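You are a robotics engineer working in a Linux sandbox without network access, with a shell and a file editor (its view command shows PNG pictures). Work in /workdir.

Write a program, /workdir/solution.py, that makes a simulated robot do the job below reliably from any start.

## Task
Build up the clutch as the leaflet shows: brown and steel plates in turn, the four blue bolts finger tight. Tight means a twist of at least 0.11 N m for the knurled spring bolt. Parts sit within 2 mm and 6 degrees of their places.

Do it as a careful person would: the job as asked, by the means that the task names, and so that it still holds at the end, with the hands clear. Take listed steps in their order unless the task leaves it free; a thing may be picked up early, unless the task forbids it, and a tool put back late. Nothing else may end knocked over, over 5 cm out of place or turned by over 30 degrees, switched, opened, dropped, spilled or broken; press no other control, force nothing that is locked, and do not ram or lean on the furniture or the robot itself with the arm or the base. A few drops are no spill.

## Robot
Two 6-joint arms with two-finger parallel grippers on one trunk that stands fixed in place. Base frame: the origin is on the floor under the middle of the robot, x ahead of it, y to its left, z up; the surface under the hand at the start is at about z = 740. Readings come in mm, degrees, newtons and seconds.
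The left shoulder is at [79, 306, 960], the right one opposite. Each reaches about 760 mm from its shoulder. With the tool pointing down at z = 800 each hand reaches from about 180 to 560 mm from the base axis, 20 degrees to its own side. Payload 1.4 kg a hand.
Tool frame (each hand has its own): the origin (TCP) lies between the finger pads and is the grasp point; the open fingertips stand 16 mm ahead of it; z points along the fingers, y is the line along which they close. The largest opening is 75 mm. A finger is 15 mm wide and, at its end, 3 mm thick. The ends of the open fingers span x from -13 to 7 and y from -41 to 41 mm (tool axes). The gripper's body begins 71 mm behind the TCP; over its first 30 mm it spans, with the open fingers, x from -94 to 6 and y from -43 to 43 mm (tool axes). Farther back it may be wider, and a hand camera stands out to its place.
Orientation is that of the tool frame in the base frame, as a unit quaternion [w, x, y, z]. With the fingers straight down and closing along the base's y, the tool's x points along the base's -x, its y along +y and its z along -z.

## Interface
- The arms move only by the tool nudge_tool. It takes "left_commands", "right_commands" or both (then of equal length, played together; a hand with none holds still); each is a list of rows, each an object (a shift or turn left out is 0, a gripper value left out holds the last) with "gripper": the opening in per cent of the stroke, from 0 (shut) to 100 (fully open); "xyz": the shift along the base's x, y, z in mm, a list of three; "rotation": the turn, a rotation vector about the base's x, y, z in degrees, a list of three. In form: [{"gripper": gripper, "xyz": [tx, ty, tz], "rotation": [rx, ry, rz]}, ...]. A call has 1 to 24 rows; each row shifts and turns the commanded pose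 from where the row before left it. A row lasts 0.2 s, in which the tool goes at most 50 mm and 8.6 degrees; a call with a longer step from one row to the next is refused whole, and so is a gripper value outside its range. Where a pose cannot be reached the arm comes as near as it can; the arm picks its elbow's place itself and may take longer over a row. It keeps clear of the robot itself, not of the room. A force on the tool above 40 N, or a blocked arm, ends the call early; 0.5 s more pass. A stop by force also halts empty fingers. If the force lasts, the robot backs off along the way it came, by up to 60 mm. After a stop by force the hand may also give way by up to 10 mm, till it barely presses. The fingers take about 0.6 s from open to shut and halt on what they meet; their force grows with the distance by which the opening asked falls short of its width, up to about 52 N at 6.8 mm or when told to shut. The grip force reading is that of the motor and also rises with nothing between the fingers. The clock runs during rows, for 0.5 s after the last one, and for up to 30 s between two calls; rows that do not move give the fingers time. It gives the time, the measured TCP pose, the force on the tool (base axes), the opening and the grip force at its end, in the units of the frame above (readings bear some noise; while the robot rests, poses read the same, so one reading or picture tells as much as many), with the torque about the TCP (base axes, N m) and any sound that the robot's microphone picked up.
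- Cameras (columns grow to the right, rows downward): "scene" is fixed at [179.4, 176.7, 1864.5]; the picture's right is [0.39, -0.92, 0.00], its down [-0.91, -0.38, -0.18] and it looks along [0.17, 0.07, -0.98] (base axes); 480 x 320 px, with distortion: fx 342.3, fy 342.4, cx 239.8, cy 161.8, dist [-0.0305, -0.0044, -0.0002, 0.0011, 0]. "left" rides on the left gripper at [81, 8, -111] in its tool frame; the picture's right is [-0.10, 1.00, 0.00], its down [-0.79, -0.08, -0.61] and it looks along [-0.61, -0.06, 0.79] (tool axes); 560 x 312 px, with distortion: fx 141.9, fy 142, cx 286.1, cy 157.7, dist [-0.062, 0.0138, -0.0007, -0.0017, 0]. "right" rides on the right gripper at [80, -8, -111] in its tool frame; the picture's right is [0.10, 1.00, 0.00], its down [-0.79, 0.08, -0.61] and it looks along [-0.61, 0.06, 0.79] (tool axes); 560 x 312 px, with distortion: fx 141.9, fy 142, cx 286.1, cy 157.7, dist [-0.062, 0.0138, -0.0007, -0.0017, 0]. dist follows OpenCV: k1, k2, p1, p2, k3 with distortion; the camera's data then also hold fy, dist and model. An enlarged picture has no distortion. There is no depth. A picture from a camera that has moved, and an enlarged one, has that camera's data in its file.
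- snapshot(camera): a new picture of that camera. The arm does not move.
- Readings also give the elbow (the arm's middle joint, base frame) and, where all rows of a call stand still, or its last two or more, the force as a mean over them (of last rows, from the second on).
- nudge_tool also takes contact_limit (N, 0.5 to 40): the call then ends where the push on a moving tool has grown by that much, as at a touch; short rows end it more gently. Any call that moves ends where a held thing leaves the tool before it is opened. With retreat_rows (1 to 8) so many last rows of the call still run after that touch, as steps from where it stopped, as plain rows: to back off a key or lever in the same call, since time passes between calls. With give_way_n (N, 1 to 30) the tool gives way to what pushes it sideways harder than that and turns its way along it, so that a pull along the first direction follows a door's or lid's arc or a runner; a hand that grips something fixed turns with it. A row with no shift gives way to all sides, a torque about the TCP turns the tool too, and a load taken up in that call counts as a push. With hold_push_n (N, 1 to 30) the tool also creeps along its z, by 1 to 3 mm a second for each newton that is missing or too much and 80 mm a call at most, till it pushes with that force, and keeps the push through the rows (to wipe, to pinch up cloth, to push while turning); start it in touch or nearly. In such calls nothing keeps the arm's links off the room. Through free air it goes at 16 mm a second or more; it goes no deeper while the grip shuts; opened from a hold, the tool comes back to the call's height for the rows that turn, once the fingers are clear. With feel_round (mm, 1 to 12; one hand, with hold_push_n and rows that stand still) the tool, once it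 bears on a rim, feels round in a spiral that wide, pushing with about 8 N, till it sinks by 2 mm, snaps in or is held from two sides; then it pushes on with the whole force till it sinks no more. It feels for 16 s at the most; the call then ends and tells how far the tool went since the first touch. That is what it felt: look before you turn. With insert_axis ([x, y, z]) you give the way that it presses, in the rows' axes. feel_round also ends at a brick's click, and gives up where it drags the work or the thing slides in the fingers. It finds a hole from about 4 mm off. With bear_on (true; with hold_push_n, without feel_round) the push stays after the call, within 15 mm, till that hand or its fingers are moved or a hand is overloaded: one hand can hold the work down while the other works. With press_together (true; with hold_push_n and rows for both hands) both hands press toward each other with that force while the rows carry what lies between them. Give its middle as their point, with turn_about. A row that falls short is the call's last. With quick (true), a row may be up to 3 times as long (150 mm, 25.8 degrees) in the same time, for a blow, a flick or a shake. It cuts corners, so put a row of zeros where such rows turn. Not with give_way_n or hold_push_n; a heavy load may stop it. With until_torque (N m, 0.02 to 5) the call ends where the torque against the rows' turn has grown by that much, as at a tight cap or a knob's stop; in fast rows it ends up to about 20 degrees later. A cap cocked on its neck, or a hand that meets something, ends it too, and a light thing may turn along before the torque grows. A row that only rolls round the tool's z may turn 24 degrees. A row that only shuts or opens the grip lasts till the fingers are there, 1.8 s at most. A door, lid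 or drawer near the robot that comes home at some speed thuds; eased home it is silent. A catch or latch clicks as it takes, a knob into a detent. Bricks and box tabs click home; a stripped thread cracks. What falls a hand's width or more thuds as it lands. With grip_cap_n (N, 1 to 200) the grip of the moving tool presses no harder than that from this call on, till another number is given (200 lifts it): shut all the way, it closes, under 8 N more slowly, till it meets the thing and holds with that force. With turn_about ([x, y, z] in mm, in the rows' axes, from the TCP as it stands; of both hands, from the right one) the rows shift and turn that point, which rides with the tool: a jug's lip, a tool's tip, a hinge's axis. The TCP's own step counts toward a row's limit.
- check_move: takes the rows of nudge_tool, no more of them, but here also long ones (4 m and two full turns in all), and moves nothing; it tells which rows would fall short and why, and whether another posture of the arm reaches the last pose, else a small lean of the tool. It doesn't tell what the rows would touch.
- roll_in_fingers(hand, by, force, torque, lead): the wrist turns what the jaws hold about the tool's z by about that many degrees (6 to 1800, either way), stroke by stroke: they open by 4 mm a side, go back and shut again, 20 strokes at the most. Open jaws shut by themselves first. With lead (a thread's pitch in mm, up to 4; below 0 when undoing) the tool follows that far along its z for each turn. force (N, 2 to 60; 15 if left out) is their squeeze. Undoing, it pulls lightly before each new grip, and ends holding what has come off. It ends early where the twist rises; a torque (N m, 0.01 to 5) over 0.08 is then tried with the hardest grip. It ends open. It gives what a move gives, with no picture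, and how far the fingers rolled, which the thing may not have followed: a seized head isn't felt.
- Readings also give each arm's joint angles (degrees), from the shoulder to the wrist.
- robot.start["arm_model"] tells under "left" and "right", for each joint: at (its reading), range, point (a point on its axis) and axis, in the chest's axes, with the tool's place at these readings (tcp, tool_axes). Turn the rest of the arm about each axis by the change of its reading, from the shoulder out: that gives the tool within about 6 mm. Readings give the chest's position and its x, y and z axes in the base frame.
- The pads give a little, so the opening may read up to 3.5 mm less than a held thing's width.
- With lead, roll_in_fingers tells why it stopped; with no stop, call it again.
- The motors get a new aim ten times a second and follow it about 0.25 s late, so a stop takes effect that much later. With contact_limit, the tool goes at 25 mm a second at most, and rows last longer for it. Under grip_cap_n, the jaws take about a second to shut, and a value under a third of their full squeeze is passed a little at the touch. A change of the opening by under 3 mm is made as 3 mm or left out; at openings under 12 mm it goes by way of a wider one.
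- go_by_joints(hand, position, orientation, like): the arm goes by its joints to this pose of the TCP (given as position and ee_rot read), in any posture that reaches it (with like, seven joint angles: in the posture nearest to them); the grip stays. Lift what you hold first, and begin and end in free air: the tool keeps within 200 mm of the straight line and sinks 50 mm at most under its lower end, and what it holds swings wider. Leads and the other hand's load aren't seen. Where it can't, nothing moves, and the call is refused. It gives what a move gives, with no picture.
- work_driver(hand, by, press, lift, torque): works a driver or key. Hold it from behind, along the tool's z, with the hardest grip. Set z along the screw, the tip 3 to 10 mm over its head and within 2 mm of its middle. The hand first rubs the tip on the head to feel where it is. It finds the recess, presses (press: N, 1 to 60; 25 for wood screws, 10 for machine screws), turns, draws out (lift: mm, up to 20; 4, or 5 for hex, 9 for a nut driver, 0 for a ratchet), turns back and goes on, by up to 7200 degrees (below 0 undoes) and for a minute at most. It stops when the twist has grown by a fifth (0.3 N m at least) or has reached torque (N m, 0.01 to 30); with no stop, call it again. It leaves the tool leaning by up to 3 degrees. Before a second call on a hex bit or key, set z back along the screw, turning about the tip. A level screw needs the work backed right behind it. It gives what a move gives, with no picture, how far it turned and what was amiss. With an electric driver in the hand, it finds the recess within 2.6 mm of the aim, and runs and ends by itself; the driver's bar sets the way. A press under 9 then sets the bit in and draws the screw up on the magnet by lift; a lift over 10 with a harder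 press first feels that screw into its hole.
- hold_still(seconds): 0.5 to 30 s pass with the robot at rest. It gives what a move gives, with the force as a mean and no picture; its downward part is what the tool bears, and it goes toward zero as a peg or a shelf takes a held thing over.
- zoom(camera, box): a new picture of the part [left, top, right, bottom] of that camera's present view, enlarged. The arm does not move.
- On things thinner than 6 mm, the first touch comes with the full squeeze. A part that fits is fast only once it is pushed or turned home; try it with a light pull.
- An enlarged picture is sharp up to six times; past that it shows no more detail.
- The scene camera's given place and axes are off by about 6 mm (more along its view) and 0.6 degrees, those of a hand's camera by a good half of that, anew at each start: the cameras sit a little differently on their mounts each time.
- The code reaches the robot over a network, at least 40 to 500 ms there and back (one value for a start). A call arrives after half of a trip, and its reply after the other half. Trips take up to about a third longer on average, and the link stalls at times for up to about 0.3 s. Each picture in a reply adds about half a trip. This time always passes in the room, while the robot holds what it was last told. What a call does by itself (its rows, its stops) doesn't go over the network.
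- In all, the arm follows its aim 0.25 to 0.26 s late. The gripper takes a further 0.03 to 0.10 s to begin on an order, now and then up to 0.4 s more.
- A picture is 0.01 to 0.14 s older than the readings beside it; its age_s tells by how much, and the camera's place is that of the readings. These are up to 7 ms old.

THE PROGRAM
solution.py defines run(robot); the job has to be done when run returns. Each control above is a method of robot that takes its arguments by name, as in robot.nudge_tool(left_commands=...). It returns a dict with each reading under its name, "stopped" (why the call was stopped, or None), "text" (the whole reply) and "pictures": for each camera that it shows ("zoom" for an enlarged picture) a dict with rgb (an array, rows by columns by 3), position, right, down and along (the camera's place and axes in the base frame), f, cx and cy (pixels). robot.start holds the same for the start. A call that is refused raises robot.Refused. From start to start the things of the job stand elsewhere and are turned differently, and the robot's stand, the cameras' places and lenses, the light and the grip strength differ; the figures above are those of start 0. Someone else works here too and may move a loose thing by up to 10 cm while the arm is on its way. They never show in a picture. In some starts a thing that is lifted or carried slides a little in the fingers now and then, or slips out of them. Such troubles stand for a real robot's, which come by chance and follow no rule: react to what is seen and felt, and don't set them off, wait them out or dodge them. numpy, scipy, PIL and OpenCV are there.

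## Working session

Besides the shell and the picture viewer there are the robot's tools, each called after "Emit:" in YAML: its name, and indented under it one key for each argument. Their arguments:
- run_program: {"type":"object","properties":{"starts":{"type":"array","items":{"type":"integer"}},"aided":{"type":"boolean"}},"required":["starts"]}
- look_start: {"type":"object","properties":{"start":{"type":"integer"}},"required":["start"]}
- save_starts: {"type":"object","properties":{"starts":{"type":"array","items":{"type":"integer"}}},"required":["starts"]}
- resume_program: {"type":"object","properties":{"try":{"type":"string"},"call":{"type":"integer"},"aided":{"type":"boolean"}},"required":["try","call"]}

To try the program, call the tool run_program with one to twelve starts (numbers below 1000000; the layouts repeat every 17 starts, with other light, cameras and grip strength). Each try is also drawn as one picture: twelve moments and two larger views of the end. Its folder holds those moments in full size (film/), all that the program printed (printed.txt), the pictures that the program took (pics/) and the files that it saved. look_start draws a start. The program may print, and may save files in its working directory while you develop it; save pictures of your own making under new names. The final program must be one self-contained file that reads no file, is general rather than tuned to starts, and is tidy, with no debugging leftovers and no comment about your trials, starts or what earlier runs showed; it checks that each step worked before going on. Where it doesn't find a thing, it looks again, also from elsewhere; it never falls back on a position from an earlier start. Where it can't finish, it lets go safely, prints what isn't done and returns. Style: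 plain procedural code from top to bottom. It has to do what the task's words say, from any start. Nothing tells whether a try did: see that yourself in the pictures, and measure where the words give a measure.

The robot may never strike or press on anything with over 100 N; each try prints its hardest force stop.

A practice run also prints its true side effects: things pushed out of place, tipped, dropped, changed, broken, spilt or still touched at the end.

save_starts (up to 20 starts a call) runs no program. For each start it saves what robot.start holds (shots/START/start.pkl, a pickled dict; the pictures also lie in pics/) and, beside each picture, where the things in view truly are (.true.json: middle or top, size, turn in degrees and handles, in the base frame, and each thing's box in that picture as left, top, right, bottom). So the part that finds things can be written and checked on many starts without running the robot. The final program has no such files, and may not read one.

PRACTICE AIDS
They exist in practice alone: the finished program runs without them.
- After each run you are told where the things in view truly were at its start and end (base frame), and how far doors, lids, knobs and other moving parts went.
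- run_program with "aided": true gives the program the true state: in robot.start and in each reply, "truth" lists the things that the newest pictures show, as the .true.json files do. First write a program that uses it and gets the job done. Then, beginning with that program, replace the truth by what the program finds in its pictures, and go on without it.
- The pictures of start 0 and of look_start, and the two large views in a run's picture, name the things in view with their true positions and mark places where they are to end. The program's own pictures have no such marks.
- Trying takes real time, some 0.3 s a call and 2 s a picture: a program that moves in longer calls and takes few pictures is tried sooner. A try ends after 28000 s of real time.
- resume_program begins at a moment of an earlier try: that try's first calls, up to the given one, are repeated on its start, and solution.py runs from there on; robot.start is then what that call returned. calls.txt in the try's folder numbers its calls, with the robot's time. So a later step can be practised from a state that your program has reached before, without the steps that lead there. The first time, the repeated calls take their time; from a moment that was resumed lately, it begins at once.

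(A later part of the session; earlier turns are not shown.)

```bash
cd /workdir && cat src/a_geom.py src/b_edges.py src/c_arm.py src/d_shapes.py
```

```text
import numpy as np
import cv2
from scipy.spatial.transform import Rotation


# ---------------------------------------------------------------- geometry

def rot(axis, degrees):
    """Rotation matrix about the x, y or z axis (0, 1, 2)."""
    c, s = np.cos(np.radians(degrees)), np.sin(np.radians(degrees))
    i, j = (axis + 1) % 3, (axis + 2) % 3
    R = np.eye(3)
    R[i, i], R[i, j], R[j, i], R[j, j] = c, -s, s, c
    return R


def frame(position=(0, 0, 0), R=None):
    T = np.eye(4)
    T[:3, 3] = position
    if R is not None:
        T[:3, :3] = R
    return T


def inv(T):
    return frame(-T[:3, :3].T @ T[:3, 3], T[:3, :3].T)


def apply(T, points):
    return np.asarray(points, float) @ T[:3, :3].T + T[:3, 3]


def exp6(v):
    """Frame of a shift (mm) and a rotation vector (degrees)."""
    return frame(v[:3], cv2.Rodrigues(np.radians(np.asarray(v[3:], float)))[0])


def log6(T):
    return np.r_[T[:3, 3], Rotation.from_matrix(T[:3, :3]).as_rotvec(degrees=True)]


def flat(x, y, z, yaw=0.0):
    return frame((x, y, z), rot(2, yaw))


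def yaw_of(T):
    return np.degrees(np.arctan2(T[1, 0] - T[0, 1], T[0, 0] + T[1, 1]))


def tilt_of(T):
    return np.degrees(np.arccos(np.clip(T[2, 2], -1, 1)))


def wrap(angle, period=360.0):
    return (angle + period / 2) % period - period / 2


def polar(radius, degrees, z=0.0):
    return np.array([radius * np.cos(np.radians(degrees)), radius * np.sin(np.radians(degrees)), z])


# ---------------------------------------------------------------- fitting shapes to pictures
# An edge sample is a row: point (3), tangent (3), colour weights (3).  The weighted colour is
# higher on the tangent's left as seen from outside; weights of zero accept any contrast.

LIGHT = np.array([1.0, 1.0, 1.0]) / 3
RED = np.array([1.0, -0.6, -0.4])
BLUE = np.array([-0.7, -0.3, 1.0])
NOT_GREEN = np.array([0.6, -1.0, 0.4])
BROWN = np.array([1.0, -1.4, 0.3])
GREEN = -NOT_GREEN
WARM = np.array([1.0, -0.2, -0.1])
PALE = np.array([0.0, 0.0, 1.0])
ANY = np.zeros(3)


def arc(radius, z, colour, centre=(0, 0), start=0.0, end=360.0, step=1.5):
    """Samples of a level arc; the colour is higher inside it."""
    count = max(2, int(np.radians(end - start) * radius / step))
    a = np.radians(start + (np.arange(count) + 0.5) / count * (end - start))
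    c, s, zero = np.cos(a), np.sin(a), np.zeros(count)
    return np.c_[centre[0] + radius * c, centre[1] + radius * s, zero + z, -s, c, zero, np.tile(colour, (count, 1))]


def line(a, b, colour, step=1.5):
    a, b = np.asarray(a, float), np.asarray(b, float)
    length = np.linalg.norm(b - a)
    count = max(1, int(round(length / step)))
    along = (np.arange(count)[:, None] + 0.5) / count
    return np.c_[a + along * (b - a), np.tile((b - a) / length, (count, 1)), np.tile(colour, (count, 1))]


def repeated(edges, count, first=0.0):
    """The samples, repeated evenly round the z axis."""
    turns = [rot(2, first + 360.0 * i / count).T for i in range(count)]
    return np.vstack([np.c_[edges[:, :3] @ R, edges[:, 3:6] @ R, edges[:, 6:]] for R in turns])


def bearing_of(eye, centre=(0, 0)):
    return np.degrees(np.arctan2(eye[1] - centre[1], eye[0] - centre[0]))


def flanks(radius, low, high, colour, eye, centre=(0, 0), step=1.0):
    """The two outline edges of an upright cylinder seen from the eye; the colour is higher inside."""
    middle = np.array([centre[0], centre[1], 0.0])
    half = np.degrees(np.arccos(min(1.0, radius / max(1e-6, np.hypot(*(eye[:2] - middle[:2]))))))
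    a = bearing_of(eye, centre)
    return np.vstack([line(middle + polar(radius, a + half, low), middle + polar(radius, a + half, high), colour, step),
                      line(middle + polar(radius, a - half, high), middle + polar(radius, a - half, low), colour, step)])


def near_arc(radius, z, colour, eye, centre=(0, 0), half=70.0, step=1.0):
    a = bearing_of(eye, centre)
    return arc(radius, z, colour, centre, a - half, a + half, step)


def far_arc(radius, z, colour, eye, centre=(0, 0), half=90.0, step=1.0):
    a = bearing_of(eye, centre) + 180
    return arc(radius, z, colour, centre, a - half, a + half, step)


def behind_tube(points, eye, outer, low, high, inner=0.0, centre=(0, 0)):
    """Which points are hidden from the eye by an upright tube or cylinder."""
    ray = eye - points
    start = points[:, :2] - centre
    rise = np.where(np.abs(ray[:, 2]) < 1e-6, 1e-6, ray[:, 2])
    t0, t1 = (low - points[:, 2]) / rise, (high - points[:, 2]) / rise
    first = np.maximum(np.minimum(t0, t1), 1.2 / np.linalg.norm(ray, axis=1))
    last = np.minimum(np.maximum(t0, t1), 1.0)
    nearest = np.clip(-(start * ray[:, :2]).sum(1) / np.maximum((ray[:, :2] ** 2).sum(1), 1e-9), first, last)
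    least, at_first, at_last = [np.linalg.norm(start + t[:, None] * ray[:, :2], axis=1) for t in (nearest, first, last)]
    return (first < last) & (least < outer) & (np.maximum(at_first, at_last) > inner)


def make_view(picture):
    image = cv2.GaussianBlur(np.asarray(picture["rgb"], np.float32), (0, 0), 0.7)
    return {"image": image, "f": float(picture["f"]), "centre": np.array([picture["cx"], picture["cy"]], float)}


def project(view, points):
    return points[..., :2] / np.maximum(points[..., 2:], 1.0) * view["f"] + view["centre"]


def sample(image, pixels):
    shape = pixels.shape[:-1]
    grid = pixels.reshape(shape[0], -1, 2).astype(np.float32)
    return cv2.remap(image, grid, None, cv2.INTER_LINEAR, borderMode=cv2.BORDER_REPLICATE).reshape(*shape, -1)


def in_picture(view, pixels, margin=3):
    height, width = view["image"].shape[:2]
    return (pixels > margin).all(-1) & (pixels[..., 0] < width - 1 - margin) & (pixels[..., 1] < height - 1 - margin)


def edges_in_view(view, T, edges):
    """Pixels and normals of the samples that fall into the picture, with their indices."""
    points = apply(T, edges[:, :3])
    pixels = project(view, points)
    tangent = project(view, points + 0.1 * edges[:, 3:6] @ T[:3, :3].T) - pixels
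    length = np.linalg.norm(tangent, axis=1)
    keep = np.flatnonzero(in_picture(view, pixels) & (points[:, 2] > 20) & (length * points[:, 2] > 0.02 * view["f"]))
    tangent = tangent[keep] / length[keep, None]
    return keep, pixels[keep], np.c_[tangent[:, 1], -tangent[:, 0]]


def match_edges(view, pixels, normals, colours, reach):
    """For each sample, the offset along its normal to the best edge within reach, and that edge's strength."""
    steps = np.arange(-np.ceil(reach) - 2, np.ceil(reach) + 3)
    along = np.c_[-normals[:, 1], normals[:, 0]]
    where = pixels[:, None] + steps[None, :, None] * normals[:, None]
    profile = sum(sample(view["image"], where + k * along[:, None]) for k in (-1.2, 0.0, 1.2)) / 3
    slope = (profile[:, 2:] - profile[:, :-2]) / 2
    signed = np.abs(colours).sum(1) > 0
    response = np.where(signed[:, None], (slope * colours[:, None]).sum(2), np.linalg.norm(slope, axis=2) / 1.7)
    before, at, after = response[:, :-2], response[:, 1:-1], response[:, 2:]
    strength = at / (profile[:, 2:-2].mean(2) + 25)
    peak = (at >= before) & (at > after) & (strength > 0.008)
    rating = np.where(peak, np.sqrt(np.maximum(strength, 0)) * np.exp(-0.5 * (steps[2:-2] / (0.75 * reach)) ** 2), 0)
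    rows, best = np.arange(len(pixels)), rating.argmax(1)
    b, m, a = before[rows, best], at[rows, best], after[rows, best]
    offset = steps[2:-2][best] + np.clip(0.5 * (b - a) / np.minimum(b - 2 * m + a, -1e-6), -0.5, 0.5)
    return offset, np.where(rating[rows, best] > 0, strength[rows, best], 0.0)


def edge_equations(views, T, edges, reach):
    """Rows of pixel offsets against a small move of the shape in its own frame, for all pictures."""
    rows, offsets, strengths = [np.zeros((0, 6))], [np.zeros(0)], [np.zeros(0)]
    for view in views:
        keep, pixels, normals = edges_in_view(view, T, edges)
        if len(keep) == 0:
            continue
        offset, strength = match_edges(view, pixels, normals, edges[keep, 6:], reach)
        points = apply(T, edges[keep, :3])
        pull = np.c_[normals, -(normals * points[:, :2]).sum(1) / points[:, 2]] * view["f"] / points[:, 2:]
        pull = pull @ T[:3, :3]
        rows.append(np.c_[pull, np.radians(np.cross(edges[keep, :3], pull))])
        offsets.append(offset)
        strengths.append(strength)
    return np.vstack(rows), np.concatenate(offsets), np.concatenate(strengths)


def fit_shape(views, shape, T, spread, reaches=(6, 4, 3, 2, 2), expected=None, hidden=None):
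    """Refines the pose T (shape in camera) on the pictures' edges.

    shape(eye) gives the edge samples; hidden(points in camera) tells which are covered by something else.
    The pose is drawn toward `expected`, with `spread` as its standard deviations (or its information matrix).
    Returns the pose, the share of samples that met an edge, their number, and the information matrix."""
    expected = T if expected is None else expected
    prior = np.diag(1.0 / np.asarray(spread, float) ** 2) if np.ndim(spread) == 1 else spread
    share, count, information = 0.0, 0, np.zeros((6, 6))
    for reach in reaches:
        edges = shape(inv(T)[:3, 3])
        if hidden is not None:
            edges = edges[~hidden(apply(T, edges[:, :3]))]
        rows, offset, strength = edge_equations(views, T, edges, reach)
        if len(rows) < 12:
            return T, 0.0, 0, np.zeros((6, 6))
        trust = np.minimum(strength / 0.03, 1.0)
        drift = log6(inv(expected) @ T)
        move = np.zeros(6)
        for width in (1.2 * reach, 0.8 * reach, max(1.2, 0.5 * reach)):
            weight = trust * np.maximum(0, 1 - ((offset - rows @ move) / width) ** 2) ** 2
            weight /= max(1.0, 0.5 * reach) ** 2
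            information = rows.T @ (rows * weight[:, None])
            move = np.linalg.solve(information + prior, rows.T @ (weight * offset) - prior @ drift)
        T = T @ exp6(move)
        met = (strength > 0) & (np.abs(offset - rows @ move) < 1.0)
        share, count = float(met.mean()), int(met.sum())
    return T, share, count, information


def edge_maps(view, colour, blur):
    """Softened and evened gradients of one colour weighting, kept with the view."""
    key = (tuple(colour), blur)
    if key not in view:
        weights = colour if colour.any() else LIGHT
        plain = cv2.GaussianBlur(view["image"] @ weights.astype(np.float32), (0, 0), blur)
        level = cv2.GaussianBlur(view["image"].mean(2), (0, 0), 2 * blur) + 25
        gx, gy = [cv2.Sobel(plain, cv2.CV_32F, *d, scale=blur / 8) / level for d in ((1, 0), (0, 1))]
        size = np.hypot(gx, gy) + 0.03
        view[key] = (gx / size, gy / size)
    return view[key]


def shifted_poses(view, shape, T, radius, count=3, blur=1.5, hidden=None):
    """Slides the shape's outline over the picture by up to `radius` pixels; gives the best (rating, pose) pairs."""
    edges = shape(inv(T)[:3, 3])
    if hidden is not None:
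        edges = edges[~hidden(apply(T, edges[:, :3]))]
    keep, pixels, normals = edges_in_view(view, T, edges)
    if len(keep) < 12:
        return []
    pick = np.linspace(0, len(keep) - 1, min(len(keep), 220)).astype(int)
    step = max(1, int(round(blur)))
    radius = int(radius) // step * step
    rating = np.zeros((2 * radius // step + 1,) * 2, np.float32)
    padded = {}
    for (u, v), (nx, ny), colour in zip(np.round(pixels[pick]).astype(int), normals[pick], edges[keep[pick], 6:]):
        if tuple(colour) not in padded:
            padded[tuple(colour)] = [np.pad(g, radius) for g in edge_maps(view, colour, blur)]
        gx, gy = [g[v:v + 2 * radius + 1:step, u:u + 2 * radius + 1:step] for g in padded[tuple(colour)]]
        response = gx * nx + gy * ny
        rating += response * np.abs(response) if colour.any() else 0.6 * response ** 2
    peaks = np.argwhere(rating >= cv2.dilate(rating, np.ones((5, 5), np.uint8)))
    peaks = peaks[np.argsort(-rating[tuple(peaks.T)])[:count]]
    middle = apply(T, edges[keep, :3].mean(0))
    poses = []
    for row, column in peaks:
        pixel = project(view, middle) + np.array([column, row]) * step - radius
        ray = np.r_[(pixel - view["centre"]) / view["f"], 1.0]
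        poses.append((float(rating[row, column]) / len(pick),
                      frame(ray / np.linalg.norm(ray) * np.linalg.norm(middle) - middle) @ T))
    return poses


# ---------------------------------------------------------------- the arm's kinematics

SIDE = {"left": 1.0, "right": -1.0}
BUILDER, HELPER = "left", "right"
TCP = np.array([44.1, 0.0, 166.5])
FOREARM = np.hypot(245.0, 60.0)


def shoulder(hand):
    return np.array([60.0, 300.0 * SIDE[hand], 960.4])


def forward(hand, q):
    s = SIDE[hand]
    R = rot(2, -s * q[0])
    p = shoulder(hand) + R @ [20.0, 0, 0]
    for angle, link in zip(q[1:4], ([0, 0, 264.0], [-60.0, 0, 245.0], [0, 0, 74.2])):
        R = R @ rot(1, angle)
        p = p + R @ link
    R = R @ rot(0, -s * (q[4] - 90)) @ rot(2, -s * q[5])
    return frame(p + R @ TCP, R)


def inverse(hand, T):
    """Joint angles for a tool pose, or None beyond the arm's length."""
    s = SIDE[hand]
    wrist = T[:3, 3] - T[:3, :3] @ TCP - shoulder(hand)
    heading = np.degrees(np.arctan2(wrist[1], wrist[0]))
    R = rot(2, -heading) @ T[:3, :3]
    pitch = np.degrees(np.arctan2(R[0, 2], R[2, 2])) % 360
    swing = np.degrees(np.arcsin(np.clip(-R[1, 2], -1, 1)))
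    roll = np.degrees(np.arctan2(R[1, 0], R[1, 1]))
    x, _, z = rot(2, -heading) @ wrist - rot(1, pitch) @ [0, 0, 74.2] - [20.0, 0, 0]
    cosine = (x * x + z * z - 264.0 ** 2 - FOREARM ** 2) / (2 * 264.0 * FOREARM)
    if abs(cosine) > 1:
        return None
    bend = np.arccos(cosine)
    upper = np.degrees(np.arctan2(x, z) - np.arctan2(FOREARM * np.sin(bend), 264.0 + FOREARM * np.cos(bend)))
    elbow = np.degrees(bend + np.arctan2(60.0, 245.0))
    return np.array([-s * heading, upper, elbow, pitch - upper - elbow, 90 - s * swing, -s * roll])


# ---------------------------------------------------------------- the parts' shapes (mm)
# A part's frame has z along its axis and its origin at its lowest point; a bolt's is under its head.

TABLE = 740.0
POSTS = [polar(27.0, a)[:2] for a in (45, 135, 225, 315)]
POST_TOP, HUB_TOP, RIM_TOP, NUT_TOP = 66.0, 50.1, 54.0, 36.0

RIM_HALF = np.vstack([line([65.6, 1, RIM_TOP], [64.11, 14.1, RIM_TOP], LIGHT), line([63.85, 15.09, RIM_TOP], [61.9, 14.65, RIM_TOP], LIGHT, 0.65),
                      line([61.87, 13.6, RIM_TOP], [63.24, 1, RIM_TOP], LIGHT)])
BASKET_RIM = repeated(np.vstack([RIM_HALF, RIM_HALF * [1, -1, 1, -1, 1, -1, 1, 1, 1]]), 8, 22.5)
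BASKET_HUB = np.vstack([arc(40.0, HUB_TOP, -LIGHT), repeated(arc(43.65, HUB_TOP, LIGHT, start=11, end=19), 12)])
BASKET_SOLIDS = [((0, 0), 63, 65.5, 10, RIM_TOP), ((0, 0), 40, 43.5, 20, HUB_TOP), ((0, 0), 0, 11.5, 20, NUT_TOP)]
BASKET_SOLIDS += [(centre, 0, 5, 20, POST_TOP - 0.6) for centre in POSTS]
BROWN_PLATE = np.vstack([
    repeated(np.vstack([arc(59.3, 3, BROWN, start=2, end=13, step=4), arc(47.56, 3, -BROWN, start=2, end=13, step=4),
                        line([48, 0.86, 3], [57, 0.86, 3], BROWN, 4.5), line([57, -0.86, 3], [48, -0.86, 3], BROWN, 4.5)]), 24),
    repeated(np.vstack([line([65, -5, 3], [65, 5, 3], PALE), line([60, -6, 3], [64.3, -6, 3], PALE, 0.8),
                        line([64.3, 6, 3], [60, 6, 3], PALE, 0.8)]), 8)])
STEEL_PLATE = np.vstack([
    arc(59, 2, LIGHT, step=2),
    repeated(np.vstack([arc(45.87, 2, -LIGHT, start=6, end=24), line([43.27, 2.4, 2], [43.27, -2.4, 2], LIGHT),
                        line([43.4, -3.13, 2], [45.2, -3.13, 2], LIGHT, 0.6), line([45.2, 3.13, 2], [43.4, 3.13, 2], LIGHT, 0.6)]), 12)])


def moved(edges, T):
    return np.c_[apply(T, edges[:, :3]), edges[:, 3:6] @ T[:3, :3].T, edges[:, 6:]]


def placed(shape, T, eye):
    """Edge samples of a shape that stands at T."""
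    return moved(shape(apply(inv(T), eye)), T)


def post_top(eye, centre):
    return np.vstack([far_arc(3.02, 65.52, -LIGHT, eye, centre, step=0.8), near_arc(3.17, POST_TOP, -LIGHT, eye, centre, 40, 0.8),
                      far_arc(4.8, POST_TOP, LIGHT, eye, centre, 40, 0.8), near_arc(5.03, 65.6, LIGHT, eye, centre, 90)])


def basket_shape(eye):
    return np.vstack([BASKET_RIM, BASKET_HUB] + [post_top(eye, centre) for centre in POSTS])


def brown_shape(eye):
    return BROWN_PLATE


def steel_shape(eye):
    return STEEL_PLATE


def red_shape(eye):
    edges = np.vstack([far_arc(58, 20, RED, eye, half=95, step=2), near_arc(58, 20, LIGHT, eye, half=70, step=2),
                       repeated(arc(9.38, 20, -LIGHT, (27, 0)), 4, 45)])
    edges = edges[~behind_tube(edges[:, :3], eye, 13, 20, 35)]
    return np.vstack([edges, arc(6.66, 33.8, -LIGHT, step=1), near_arc(11.9, 33.8, LIGHT, eye),
                      far_arc(11.9, 33.8, ANY, eye), flanks(11.9, 21, 33, ANY, eye)])


def rod_shape(eye):
    return np.vstack([arc(3.12, 36, LIGHT, step=0.5), flanks(4.0, 1.5, 34, ANY, eye, step=0.7), near_arc(4.0, 0.9, ANY, eye, step=0.4)])


def standing_rod_shape(eye):
    return np.vstack([arc(3.12, 36, LIGHT, step=0.5), flanks(4.0, 16, 34, NOT_GREEN, eye, step=0.7), near_arc(7.71, 13.6, LIGHT, eye),
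                      flanks(7.84, 1, 11, -LIGHT, eye), near_arc(7.84, 0.25, -LIGHT, eye, half=80)])


def pusher_shape(eye, against=ANY):
    flange = np.vstack([far_arc(12.77, 8.91, against, eye), near_arc(12.77, 6.34, against, eye, half=85), near_arc(12.57, 8.91, LIGHT, eye, half=60)])
    foot = np.vstack([near_arc(8.39, 0.17, against, eye, half=85, step=0.7), flanks(8.39, 0.8, 5, against, eye, step=0.7)])
    return np.vstack([flange[~behind_tube(flange[:, :3], eye, 6.8, 9, 21.5)], foot[~behind_tube(foot[:, :3], eye, 13.6, 6.4, 9.2)],
                      near_arc(4.31, 20.97, LIGHT, eye, half=110, step=0.7), near_arc(5.72, 19.4, LIGHT, eye, step=0.7),
                      flanks(5.72, 10, 18.5, -LIGHT, eye, step=0.7), near_arc(5.72, 8.94, -LIGHT, eye, half=80, step=0.7)])


def standing_pusher_shape(eye):
    return pusher_shape(eye, NOT_GREEN)


def bearing_shape(eye):
    return np.vstack([far_arc(12.75, 2.26, WARM, eye), near_arc(12.75, 1.77, WARM, eye, half=80), near_arc(6.46, 2.05, -WARM, eye, half=85)])


def washer_shape(eye):
    return np.vstack([far_arc(12.77, 1.56, WARM, eye), near_arc(12.77, 1.35, WARM, eye, half=85), near_arc(6.44, 1.47, -WARM, eye, half=85)])


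def spring_shape(eye):
    """Both edges of the lit side of the wire, where no nearer coil covers them."""
    turns = np.arange(0.5, 252) / 36
    angle = 2 * np.pi * turns
    wire = np.c_[7.21 * np.cos(angle), 7.21 * np.sin(angle), np.interp(turns, [0, 1, 6, 7], [1.73, 4.27, 27.32, 29.6])]
    tangent = np.c_[-np.sin(angle), np.cos(angle), np.full(len(angle), 0.09)]
    distance = np.linalg.norm(wire - eye, axis=1)
    sight = (wire - eye) / distance[:, None]
    across = np.cross(sight, tangent)
    size = np.linalg.norm(across, axis=1)
    nearer_coil = (np.abs(angle[:, None] - angle) > 1.2) & (distance < distance[:, None])
    edges = []
    for side in (1, -1):
        outward = side * across / size[:, None]
        beside = wire + outward - eye
        beside /= np.linalg.norm(beside, axis=1)[:, None]
        gap = np.sqrt(np.maximum(0, 1 - (beside @ sight.T) ** 2)) * distance
        clear = ~((gap < 1.4) & nearer_coil).any(1) & (size > 0.5)
        edge = wire + (0.63 + 0.46 * outward[:, 2:] - 0.25 * outward[:, 2:] ** 2) * outward
        edges.append(np.c_[edge, side * tangent, np.tile(LIGHT, (len(wire), 1))][clear])
    return np.vstack(edges)


def bolt_shape(eye):
    return np.vstack([near_arc(8.89, 10.8, LIGHT, eye, half=80), far_arc(9.19, 10.8, BLUE, eye, half=60),
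                      near_arc(9.83, -0.1, BLUE, eye, half=80), flanks(9.83, 1.5, 9.5, BLUE, eye, step=0.7)])


def tray_outline(half_length, half_width, low, high, colour, eye):
    """A tray with rounded corners: its foot on the sides that face the eye, its rim on the others."""
    sides = []
    for k, (a, b) in enumerate([(half_length, half_width), (half_width, half_length)] * 2):
        side = np.vstack([line([a, 12.8 - b, 0], [a, b - 12.8, 0], colour, 2.0), arc(12.8, 0, colour, (a - 12.8, b - 12.8), 0, 90, 2.0)])
        sides.append(moved(side, flat(0, 0, 0, 90 * k)))
    edges = np.vstack(sides)
    edges[:, 2] = np.where(((eye - edges[:, :3])[:, :2] * np.c_[edges[:, 4], -edges[:, 3]]).sum(1) > 0, low, high)
    return edges


def green_tray_shape(eye):
    return tray_outline(69.8, 109.6, 2.07, 11.13, GREEN, eye)


FINGER_END = 16.0
FINGER_DEPTHS = [-71.0, -28.0, -12.0, 0.0, 16.0]
FINGER_THICKNESS = [26.0, 13.8, 7.3, 5.4, 2.4]
FINGER_BACK = [-70.0, -38.0, -26.0, -16.0, -5.5]
FINGER_FRONT = 6.5


def finger_shape(opening):
    """Outline of the open fingers as their own camera sees it, in the tool frame."""
    y = opening / 2
    one = np.vstack([line((6.3, y + 0.8, 16), (6.3, y + 1.6, 16), LIGHT, 0.12), line((6.92, y + 2.56, 14.5), (6.46, y + 5.4, 0), LIGHT, 0.9),
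                     line((6.85, y + 7.34, -12), (7.06, y + 13.84, -28), LIGHT, 1.0), line((-27.3, y, -14), (-18.5, y, 0), LIGHT, 1.4)])
    return np.vstack([one, one * [1, -1, 1, -1, 1, -1, 1, 1, 1]])


def in_fingers(points, opening, margin=0.0):
    """Which points of the tool frame lie inside a finger."""
    x, beyond, z = points[..., 0], np.abs(points[..., 1]) - opening / 2, points[..., 2]
    return ((z < FINGER_END + margin) & (beyond > -margin) & (beyond < np.interp(z, FINGER_DEPTHS, FINGER_THICKNESS) + margin)
            & (x < FINGER_FRONT + margin) & (x > np.interp(z, FINGER_DEPTHS, FINGER_BACK) - margin))
```

Emit:
run_program:
  starts: [0,1,5,2,4,16]
  aided: true

```text
start 0: the program ran to its end; ended at 588 s after 403 calls; force stops 0; side effects: none; picture: runs/022_start0/film.png
truly, at the start (base frame, mm): clutch basket on its stand middle [499.0, 291.0, 773.0], turned -92.0 degrees; brown friction plate middle [469.0, 674.0, 752.0], turned -68.0 degrees; steel drive plate middle [477.0, 47.0, 752.0], turned -90.0 degrees; brown friction plate middle [468.0, 520.0, 752.0], turned -68.0 degrees; steel drive plate middle [323.0, 47.0, 752.0], turned -90.0 degrees; brown friction plate middle [315.0, 675.0, 752.0], turned -68.0 degrees; steel drive plate middle [323.0, -107.0, 752.0], turned -90.0 degrees; brown friction plate middle [314.0, 521.0, 752.0], turned -68.0 degrees; clutch push rod middle [271.0, 372.0, 762.0], turned -97.0 degrees; clutch pusher middle [264.0, 321.0, 754.0], turned -97.0 degrees; needle thrust bearing middle [258.0, 269.0, 752.0], turned -97.0 degrees; thrust washer middle [251.0, 217.0, 752.0], turned -97.0 degrees; red pressure plate middle [477.0, -107.0, 761.0], turned -90.0 degrees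; clutch spring middle [358.0, 361.0, 759.0], turned -97.0 degrees; clutch spring middle [352.0, 310.0, 759.0], turned -97.0 degrees; clutch spring middle [345.0, 258.0, 759.0], turned -97.0 degrees
truly, at the end (base frame, mm): clutch basket on its stand middle [499.0, 291.0, 773.0], turned -92.0 degrees; brown friction plate middle [499.0, 292.0, 785.0], turned -92.0 degrees; brown friction plate middle [498.0, 292.0, 781.0], turned -92.0 degrees; brown friction plate middle [499.0, 292.0, 776.0], turned -92.0 degrees; brown friction plate middle [499.0, 292.0, 771.0], turned -92.0 degrees; clutch pusher middle [499.0, 291.0, 787.0], turned -135.0 degrees; red pressure plate middle [499.0, 292.0, 792.0], turned -92.0 degrees; clutch spring middle [480.0, 311.0, 792.0], turned -101.0 degrees; clutch spring middle [519.0, 310.0, 792.0], turned -78.0 degrees; clutch spring middle [339.0, 206.0, 759.0], turned -97.0 degrees; knurled spring bolt middle [301.0, 263.0, 757.0], turned -97.0 degrees; knurled spring bolt middle [295.0, 212.0, 757.0], turned -97.0 degrees; clutch spring tray middle [305.0, 289.0, 749.0], turned -97.0 degrees; clutch leaflet middle [742.0, 252.0, 873.0], turned -95.0 degrees; friction plate tray middle [391.0, 598.0, 745.0], turned -90.0 degrees; steel plate tray middle [400.0, -30.0, 745.0], turned -90.0 degrees

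start 1: the program ran to its end; ended at 625 s after 446 calls; force stops 2, the hardest at 48 N; side effects: none; picture: runs/022_start1/film.png
truly, at the start (base frame, mm): clutch basket on its stand middle [501.0, 162.0, 773.0], turned -91.0 degrees; brown friction plate middle [491.0, 566.0, 752.0], turned -70.0 degrees; steel drive plate middle [477.0, -53.0, 752.0], turned -90.0 degrees; brown friction plate middle [485.0, 412.0, 752.0], turned -70.0 degrees; steel drive plate middle [323.0, -53.0, 752.0], turned -90.0 degrees; brown friction plate middle [337.0, 572.0, 752.0], turned -70.0 degrees; steel drive plate middle [323.0, -207.0, 752.0], turned -90.0 degrees; brown friction plate middle [331.0, 418.0, 752.0], turned -70.0 degrees; clutch push rod middle [256.0, 269.0, 762.0], turned -90.0 degrees; clutch pusher middle [256.0, 217.0, 754.0], turned -90.0 degrees; needle thrust bearing middle [256.0, 165.0, 752.0], turned -90.0 degrees; thrust washer middle [256.0, 113.0, 752.0], turned -90.0 degrees; red pressure plate middle [455.0, -188.0, 761.0], turned 89.0 degrees; clutch spring middle [344.0, 269.0, 759.0], turned -90.0 degrees; clutch spring middle [344.0, 217.0, 759.0], turned -90.0 degrees; clutch spring middle [344.0, 181.0, 759.0], turned 113.0 degrees
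truly, at the end (base frame, mm): clutch basket on its stand middle [501.0, 162.0, 773.0], turned -91.0 degrees; brown friction plate middle [501.0, 162.0, 785.0], turned -92.0 degrees; brown friction plate middle [501.0, 163.0, 781.0], turned -92.0 degrees; brown friction plate middle [501.0, 162.0, 776.0], turned -136.0 degrees; brown friction plate middle [502.0, 162.0, 771.0], turned -91.0 degrees; clutch pusher middle [502.0, 163.0, 787.0], turned -41.0 degrees; red pressure plate middle [502.0, 162.0, 792.0], turned 89.0 degrees; clutch spring middle [521.0, 181.0, 792.0], turned -69.0 degrees; clutch spring middle [483.0, 182.0, 792.0], turned -89.0 degrees; clutch spring middle [345.0, 181.0, 759.0], turned 113.0 degrees; clutch spring middle [345.0, 113.0, 759.0], turned -90.0 degrees; knurled spring bolt middle [299.0, 216.0, 757.0], turned -90.0 degrees; knurled spring bolt middle [299.0, 164.0, 757.0], turned -89.0 degrees; knurled spring bolt middle [299.0, 112.0, 757.0], turned -90.0 degrees; clutch spring tray middle [300.0, 190.0, 749.0], turned -90.0 degrees; clutch leaflet middle [754.0, 208.0, 873.0], turned -98.0 degrees

start 5: the program ran to its end; ended at 620 s after 420 calls; force stops 2, the hardest at 44 N; side effects: none; picture: runs/022_start5/film.png
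truly, at the start (base frame, mm): clutch basket on its stand middle [491.0, 241.0, 773.0], turned -81.0 degrees; brown friction plate middle [458.0, 602.0, 752.0], turned -67.0 degrees; steel drive plate middle [477.0, -3.0, 752.0], turned -90.0 degrees; brown friction plate middle [458.0, 448.0, 752.0], turned -67.0 degrees; steel drive plate middle [323.0, -3.0, 752.0], turned -90.0 degrees; brown friction plate middle [304.0, 601.0, 752.0], turned -67.0 degrees; steel drive plate middle [323.0, -157.0, 752.0], turned -90.0 degrees; brown friction plate middle [304.0, 447.0, 752.0], turned -67.0 degrees; clutch push rod middle [267.0, 296.0, 762.0], turned -96.0 degrees; clutch pusher middle [261.0, 244.0, 754.0], turned -96.0 degrees; needle thrust bearing middle [256.0, 192.0, 752.0], turned -96.0 degrees; thrust washer middle [251.0, 141.0, 752.0], turned -96.0 degrees; red pressure plate middle [516.0, -150.0, 761.0], turned 105.0 degrees; clutch spring middle [354.0, 287.0, 759.0], turned -96.0 degrees; clutch spring middle [349.0, 235.0, 759.0], turned -96.0 degrees; clutch spring middle [344.0, 184.0, 759.0], turned -96.0 degrees
truly, at the end (base frame, mm): clutch basket on its stand middle [491.0, 241.0, 773.0], turned -81.0 degrees; brown friction plate middle [491.0, 240.0, 793.0], turned -81.0 degrees; brown friction plate middle [491.0, 241.0, 778.0], turned -81.0 degrees; brown friction plate middle [402.0, 278.0, 787.0], turned -145.0 degrees; steel drive plate middle [492.0, 241.0, 791.0], turned -82.0 degrees; brown friction plate middle [490.0, 241.0, 771.0], turned -126.0 degrees; clutch pusher middle [491.0, 242.0, 787.0], turned -37.0 degrees; needle thrust bearing middle [491.0, 242.0, 787.0], turned -53.0 degrees; thrust washer middle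 [490.0, 242.0, 789.0], turned -41.0 degrees; red pressure plate middle [498.0, 116.0, 761.0], turned 93.0 degrees; clutch spring middle [472.0, 256.0, 813.0], turned -87.0 degrees; clutch spring middle [340.0, 186.0, 759.0], turned -93.0 degrees; clutch spring middle [336.0, 134.0, 759.0], turned -93.0 degrees; knurled spring bolt middle [301.0, 293.0, 757.0], turned -94.0 degrees; knurled spring bolt middle [298.0, 241.0, 757.0], turned -94.0 degrees; knurled spring bolt middle [294.0, 189.0, 757.0], turned -94.0 degrees

start 2: the program ran to its end; ended at 301 s after 218 calls; force stops 0; side effects: none; picture: runs/022_start2/film.png
truly, at the start (base frame, mm): clutch basket on its stand middle [590.0, 79.0, 773.0], turned -92.0 degrees; brown friction plate middle [584.0, 459.0, 752.0], turned -62.0 degrees; steel drive plate middle [577.0, -153.0, 752.0], turned -90.0 degrees; brown friction plate middle [598.0, 306.0, 752.0], turned -62.0 degrees; steel drive plate middle [423.0, -153.0, 752.0], turned -90.0 degrees; brown friction plate middle [430.0, 445.0, 752.0], turned -62.0 degrees; steel drive plate middle [423.0, -307.0, 752.0], turned -90.0 degrees; brown friction plate middle [444.0, 292.0, 752.0], turned -62.0 degrees; clutch push rod middle [359.0, 143.0, 762.0], turned -93.0 degrees; clutch pusher middle [357.0, 91.0, 754.0], turned -93.0 degrees; needle thrust bearing middle [354.0, 39.0, 752.0], turned -93.0 degrees; thrust washer middle [352.0, -13.0, 752.0], turned -93.0 degrees; red pressure plate middle [577.0, -307.0, 761.0], turned -90.0 degrees; clutch spring middle [456.0, 158.0, 759.0], turned 66.0 degrees; clutch spring middle [458.0, 73.0, 759.0], turned 35.0 degrees; clutch spring middle [442.0, 35.0, 759.0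], turned -93.0 degrees
truly, at the end (base frame, mm): clutch basket on its stand middle [590.0, 79.0, 773.0], turned -92.0 degrees; brown friction plate middle [590.0, 79.0, 782.0], turned -93.0 degrees; steel drive plate middle [577.0, -153.0, 752.0], turned -90.0 degrees; brown friction plate middle [590.0, 80.0, 779.0], turned -93.0 degrees; steel drive plate middle [590.0, 79.0, 774.0], turned -92.0 degrees; brown friction plate middle [591.0, 79.0, 776.0], turned -93.0 degrees; steel drive plate middle [423.0, -307.0, 752.0], turned -90.0 degrees; brown friction plate middle [590.0, 80.0, 771.0], turned -92.0 degrees; clutch pusher middle [591.0, 79.0, 787.0], turned -84.0 degrees; needle thrust bearing middle [590.0, 79.0, 787.0], turned -96.0 degrees; thrust washer middle [590.0, 79.0, 789.0], turned -89.0 degrees; red pressure plate middle [577.0, -307.0, 761.0], turned -90.0 degrees; clutch spring middle [456.0, 158.0, 759.0], turned 66.0 degrees; clutch spring middle [458.0, 73.0, 759.0], turned 35.0 degrees; clutch spring middle [442.0, 35.0, 759.0], turned -93.0 degrees; clutch spring middle [454.0, -2.0, 759.0], turned 75.0 degrees

start 4: the program ran to its end; ended at 490 s after 299 calls; force stops 0; side effects: none; picture: runs/022_start4/film.png
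truly, at the start (base frame, mm): clutch basket on its stand middle [669.0, 135.0, 773.0], turned 176.0 degrees; brown friction plate middle [625.0, 501.0, 752.0], turned -64.0 degrees; steel drive plate middle [616.0, -105.0, 752.0], turned -91.0 degrees; brown friction plate middle [634.0, 348.0, 752.0], turned -64.0 degrees; steel drive plate middle [462.0, -102.0, 752.0], turned -91.0 degrees; brown friction plate middle [471.0, 493.0, 752.0], turned -64.0 degrees; steel drive plate middle [459.0, -256.0, 752.0], turned -91.0 degrees; brown friction plate middle [480.0, 339.0, 752.0], turned -64.0 degrees; clutch pusher middle [404.0, 150.0, 754.0], turned -92.0 degrees; needle thrust bearing middle [403.0, 98.0, 752.0], turned -92.0 degrees; thrust washer middle [401.0, 46.0, 752.0], turned -92.0 degrees; red pressure plate middle [644.0, -257.0, 761.0], turned -114.0 degrees; clutch spring middle [624.0, 16.0, 755.0], turned -146.0 degrees; clutch spring middle [497.0, 198.0, 759.0], turned 24.0 degrees; clutch spring middle [540.0, 28.0, 755.0], turned 0.0 degrees; clutch spring middle [552.0, 116.0, 755.0], turned 41.0 degrees
truly, at the end (base frame, mm): clutch basket on its stand middle [669.0, 135.0, 773.0], turned 176.0 degrees; brown friction plate middle [669.0, 135.0, 782.0], turned -94.0 degrees; steel drive plate middle [616.0, -105.0, 752.0], turned -91.0 degrees; brown friction plate middle [669.0, 135.0, 779.0], turned -94.0 degrees; steel drive plate middle [669.0, 135.0, 774.0], turned -64.0 degrees; brown friction plate middle [669.0, 135.0, 776.0], turned -94.0 degrees; steel drive plate middle [459.0, -256.0, 752.0], turned -91.0 degrees; brown friction plate middle [669.0, 136.0, 771.0], turned -94.0 degrees; clutch pusher middle [669.0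, 135.0, 787.0], turned -88.0 degrees; needle thrust bearing middle [669.0, 135.0, 787.0], turned -92.0 degrees; thrust washer middle [669.0, 135.0, 789.0], turned -95.0 degrees; red pressure plate middle [644.0, -257.0, 761.0], turned -114.0 degrees; clutch spring middle [624.0, 16.0, 755.0], turned -146.0 degrees; clutch spring middle [497.0, 198.0, 759.0], turned 24.0 degrees; clutch spring middle [540.0, 28.0, 755.0], turned 0.0 degrees; clutch spring middle [552.0, 116.0, 755.0], turned 41.0 degrees

start 16: the program ran to its end; ended at 529 s after 414 calls; force stops 0; side effects: none; picture: runs/022_start16/film.png
truly, at the start (base frame, mm): clutch basket on its stand middle [639.0, 27.0, 773.0], turned -86.0 degrees; brown friction plate middle [662.0, 422.0, 752.0], turned -68.0 degrees; steel drive plate middle [627.0, -203.0, 752.0], turned -90.0 degrees; brown friction plate middle [659.0, 268.0, 752.0], turned -68.0 degrees; steel drive plate middle [473.0, -203.0, 752.0], turned -90.0 degrees; brown friction plate middle [508.0, 425.0, 752.0], turned -68.0 degrees; steel drive plate middle [473.0, -357.0, 752.0], turned -90.0 degrees; brown friction plate middle [505.0, 271.0, 752.0], turned -68.0 degrees; clutch pusher middle [423.0, 45.0, 754.0], turned -92.0 degrees; needle thrust bearing middle [421.0, -7.0, 752.0], turned -92.0 degrees; thrust washer middle [420.0, -59.0, 752.0], turned -92.0 degrees; red pressure plate middle [627.0, -357.0, 761.0], turned -90.0 degrees; clutch spring middle [512.0, 94.0, 759.0], turned -92.0 degrees; clutch spring middle [675.0, -88.0, 755.0], turned -126.0 degrees; clutch spring middle [521.0, 2.0, 759.0], turned 32.0 degrees; clutch spring middle [508.0, -62.0, 759.0], turned -92.0 degrees
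truly, at the end (base frame, mm): clutch basket on its stand middle [639.0, 27.0, 773.0], turned -86.0 degrees; brown friction plate middle [639.0, 27.0, 782.0], turned -87.0 degrees; steel drive plate middle [627.0, -203.0, 752.0], turned -90.0 degrees; brown friction plate middle [639.0, 27.0, 779.0], turned -86.0 degrees; steel drive plate middle [639.0, 28.0, 774.0], turned -86.0 degrees; brown friction plate middle [639.0, 27.0, 776.0], turned -86.0 degrees; steel drive plate middle [473.0, -357.0, 752.0], turned -90.0 degrees; brown friction plate middle [639.0, 27.0, 771.0], turned -86.0 degrees; clutch pusher middle [639.0, 28.0, 787.0], turned -78.0 degrees; needle thrust bearing middle [640.0, 28.0, 787.0], turned -82.0 degrees; thrust washer middle [640.0, 28.0, 789.0], turned -90.0 degrees; red pressure plate middle [627.0, -357.0, 761.0], turned -90.0 degrees; clutch spring middle [512.0, 93.0, 759.0], turned -92.0 degrees; clutch spring middle [675.0, -88.0, 755.0], turned -126.0 degrees; clutch spring middle [521.0, 1.0, 759.0], turned 32.0 degrees; clutch spring middle [508.0, -63.0, 759.0], turned -92.0 degrees
```

```bash
cd /workdir && cat tools/lg.sh && grep -v -e '   basket' -e '   part' runs/022_start5/log.txt | cut -c1-170 | head -90
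```

```text
#!/bin/bash
# compact log: lg.sh folder [from] [to]
sed -e 's/, /,/g' -e 's/^\[ *\([0-9]*\) c\([0-9]*\)\]/\2/' -e 's/  */ /g' $1/log.txt | sed -n "${2:-1},${3:-\$}p" | cut -c1-${4:-170}
[   2 c1] mount 0.95 [-0.36, -2.69, 5.62, -0.09, -0.06, -0.24]
[  17 c4] found brown plate 1.0 [-3.13, -4.65, -4.67, -2.37, 1.72, 1.98]
[  17 c4] plan 8 25.01 -45.0 25.01 [15.62, 40.58, 88.8, 43.11, 87.22, -20.2]
[  26 c6]    steer 0.0 aside [-0.45, -2.25, 0.1] above 11.93 turn 0.28
[  32 c8]    steer 0.0 aside [-0.26, -0.31, 0.02] above -0.64 turn 0.19
[  32 c8] at grasp [0.36, 0.31, 0.72, 0.09, 0.14, -0.1]
[  34 c9] grip 17.1 55.5
[  43 c11] in hand 0.96 [-0.01, -0.48, 0.49, 0.83, -0.15, 0.15] 17.1
[  66 c15]    held 1.0 [0.11, -0.38, 0.39, 0.77, -0.16, 0.11]
[  66 c15]    steer 3.5 aside [0.09, -1.09, 0.06] above 11.48 turn 0.59
[  73 c17]    held 0.98 [0.11, -0.35, 0.36, 0.75, -0.16, 0.11]
[  73 c17]    steer 3.5 aside [0.2, -0.8, 0.05] above 3.95 turn 0.1
[  78 c19]    lower -2.5 aside [0.36, -0.69, 0.04] above -2.38 turn 0.15 [-1.1, 0.6, 0.7]
[  88 c23] TRUE brown [(0.0, 0.0, [770.0, 773.0], 0, -126.0)]
[  88 c23] KEEP brown plate23
[  94 c25] found steel plate 1.0 [-1.31, 0.29, 1.44, -1.83, 3.04, 2.63]
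[  94 c25] plan 8 -12.31 0.0 26.64 [-0.12, 47.2, 78.38, 48.77, 87.03, -3.27]
[  99 c27]    steer 0.0 aside [-1.17, -0.04, 0.06] above 10.86 turn 0.32
[ 102 c29]    steer 0.0 aside [-1.34, -0.38, 0.08] above 0.8 turn 0.32
[ 102 c29] at grasp [1.29, 0.05, -0.6, -0.16, 0.26, -0.12]
[ 104 c30] grip 11.4 54.9
[ 111 c32] in hand 0.94 [0.32, -0.12, 1.06, -0.34, -0.15, -0.1] 11.4
[ 126 c36]    held 0.96 [0.15, -0.05, 1.01, -0.29, -0.1, -0.26]
[ 126 c36]    steer 3.5 aside [-0.38, -2.08, 0.11] above 12.14 turn 0.4
[ 132 c38]    held 0.94 [0.14, -0.04, 0.97, -0.31, -0.07, -0.32]
[ 132 c38]    steer 3.5 aside [0.97, -1.35, 0.05] above 3.82 turn 0.35
[ 138 c40]    held 0.95 [0.13, -0.05, 0.97, -0.27, -0.14, -0.33]
[ 138 c40]    steer 3.5 aside [0.13, -0.4, 0.02] above 4.1 turn 0.39
[ 143 c42]    lower -2.5 aside [-1.13, -0.65, 0.06] above 0.52 turn 0.44 [1.4, -0.2, 6.5]
[ 154 c46] TRUE steel [(0.0, 0.0, [773.0, 775.0], 0, -81.0)]
[ 154 c46] KEEP steel plate46
[ 160 c48] found brown plate 0.99 [-1.47, -4.2, -3.67, -2.41, 0.71, 2.06]
[ 160 c48] plan 8 25.08 -45.0 36.4 [14.39, 41.59, 85.82, 45.66, 84.37, -18.42]
[ 163 c50]    steer 0.0 aside [-0.21, -1.71, 0.07] above 11.86 turn 0.8
[ 167 c52]    steer 0.0 aside [-0.48, -1.57, 0.07] above 0.82 turn 0.31
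[ 167 c52] at grasp [0.33, 1.57, -0.82, 0.0, 0.26, 0.15]
[ 169 c53] grip 17.1 54.6
[ 174 c55] in hand 0.96 [0.19, -0.46, 0.84, 0.3, -0.18, -0.01] 17.1
[ 179 c56] STOP left stopped in row 9 (left hand): the held thing left the tool; the commanded pose is now the measured one [0.0, -0.1, -0.7]
[ 179 c56] SHORT by 160.08 []
[ 187 c59]    held None [0.19, -0.46, 0.84, 0.3, -0.18, -0.01]
[ 187 c59] INSERT FAILED brown plate
[ 193 c63] TRUE brown [(0.0, 0.0, [770.0, 773.0], 0, -126.0)]
[ 193 c63] KEEP brown plate63
[ 199 c65] found steel plate 1.0 [0.31, 0.57, 0.25, -2.47, 2.68, 2.19]
[ 199 c65] plan 16 -12.76 0.0 37.06 [-0.21, 39.79, 91.51, 35.12, 86.5, -2.92]
[ 204 c67]    steer 0.0 aside [-0.07, -1.02, 0.06] above 11.9 turn 0.15
[ 208 c69]    steer 0.0 aside [-0.21, -1.62, 0.09] above -0.69 turn 0.26
[ 208 c69] at grasp [0.71, 1.49, 0.85, -0.22, -0.09, 0.11]
[ 210 c70] grip 11.4 55.4
[ 216 c72] in hand 0.96 [0.47, -0.15, 2.08, -1.52, 0.04, 0.06] 11.4
[ 233 c76]    held 0.95 [0.31, -0.12, 2.01, -1.48, 0.05, -0.07]
[ 233 c76]    steer 3.5 aside [-1.77, -1.78, 0.13] above 10.64 turn 0.35
[ 241 c78]    held 0.94 [0.33, -0.2, 1.98, -1.49, -0.04, -0.14]
[ 241 c78]    steer 3.5 aside [0.2, -0.09, 0.0] above 2.97 turn 0.21
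[ 251 c80]    lower -2.5 aside [0.19, -0.61, 0.03] above 2.0 turn 0.38 [-0.8, 0.6, 7.9]
[ 260 c82]    held 0.91 [0.25, -0.21, 1.94, -1.5, 0.03, -0.17]
[ 260 c82]    steer 3.5 aside [1.28, -0.85, 0.02] above 3.92 turn 0.42
[ 267 c84]    held 0.91 [0.25, -0.18, 1.9, -1.45, 0.04, -0.19]
[ 267 c84]    steer 3.5 aside [0.21, 0.25, -0.02] above 4.35 turn 0.32
[ 275 c86]    lower -2.5 aside [-1.41, -1.12, 0.11] above 1.95 turn 0.49 [0.7, 0.0, 11.7]
[ 286 c88]    held 0.92 [0.19, -0.12, 1.92, -1.43, 0.05, -0.22]
[ 286 c88]    steer 3.5 aside [-1.34, -0.95, 0.08] above 3.86 turn 0.43
[ 294 c90]    held 0.93 [0.23, -0.14, 1.93, -1.43, -0.02, -0.2]
[ 294 c90]    steer 3.5 aside [-0.41, -0.19, 0.02] above 2.9 turn 0.5
[ 305 c92]    lower -2.5 aside [0.26, -0.51, 0.02] above 2.15 turn 0.63 [2.3, -0.2, 12.0]
[ 315 c94]    held 0.92 [0.19, -0.14, 1.92, -1.39, -0.03, -0.24]
[ 315 c94]    steer 3.5 aside [-0.41, -0.31, 0.03] above 2.92 turn 0.7
[ 324 c96]    lower -2.5 aside [-0.33, -0.67, 0.04] above 2.34 turn 0.84 [0.0, -0.4, 9.1]
[ 335 c98]    held 0.94 [0.2, -0.16, 1.87, -1.39, 0.01, -0.24]
[ 335 c98]    steer 3.5 aside [1.41, 0.22, -0.04] above 3.77 turn 0.57
[ 347 c100]    held 0.93 [0.15, -0.13, 1.87, -1.37, -0.02, -0.24]
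[ 347 c100]    steer 3.5 aside [1.38, -0.54, -0.01] above 2.63 turn 0.78
[ 358 c102]    held 0.91 [0.2, -0.15, 1.85, -1.36, -0.0, -0.24]
[ 358 c102]    steer 3.5 aside [-0.01, 1.53, -0.08] above 5.25 turn 0.52
[ 370 c104]    held 0.87 [0.17, -0.11, 1.83, -1.32, 0.01, -0.2]
[ 370 c104]    steer 3.5 aside [0.16, -0.45, 0.02] above 2.51 turn 0.48
[ 378 c106]    lower -2.5 aside [-1.26, -0.74, 0.07] above 2.04 turn 0.7 [0.0, 0.2, 9.2]
[ 387 c108]    held 0.9 [0.14, -0.13, 1.8, -1.31, 0.03, -0.27]
[ 387 c108]    steer 3.5 aside [-2.43, -0.49, 0.08] above 2.19 turn 0.47
[ 395 c110]    held 0.93 [0.16, -0.15, 1.82, -1.29, -0.04, -0.22]
[ 395 c110]    steer 3.5 aside [0.58, 0.14, -0.02] above 3.79 turn 0.22
[ 402 c112]    lower -2.5 aside [1.02, -0.45, 0.0] above 2.18 turn 0.21 [-0.3, -1.0, 9.9]
[ 412 c114]    held 0.94 [0.16, -0.15, 1.76, -1.3, -0.01, -0.28]
[ 412 c114]    steer 3.5 aside [0.1, -0.23, 0.01] above 3.07 turn 0.75
[ 421 c116]    lower -2.5 aside [-0.41, -0.62, 0.04] above 2.33 turn 0.96 [-2.0, -0.2, 8.8]
[ 430 c118]    held 0.93 [0.18, -0.17, 1.74, -1.3, -0.02, -0.27]
[ 430 c118]    steer 3.5 aside [-0.45, 0.1, 0.01] above 3.36 turn 0.67
[ 440 c120]    lower -2.5 aside [-0.11, -0.44, 0.03] above 2.35 turn 0.64 [0.8, -0.8, 11.1]
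[ 449 c122]    held 0.95 [0.15, -0.09, 1.78, -1.24, -0.04, -0.25]
```

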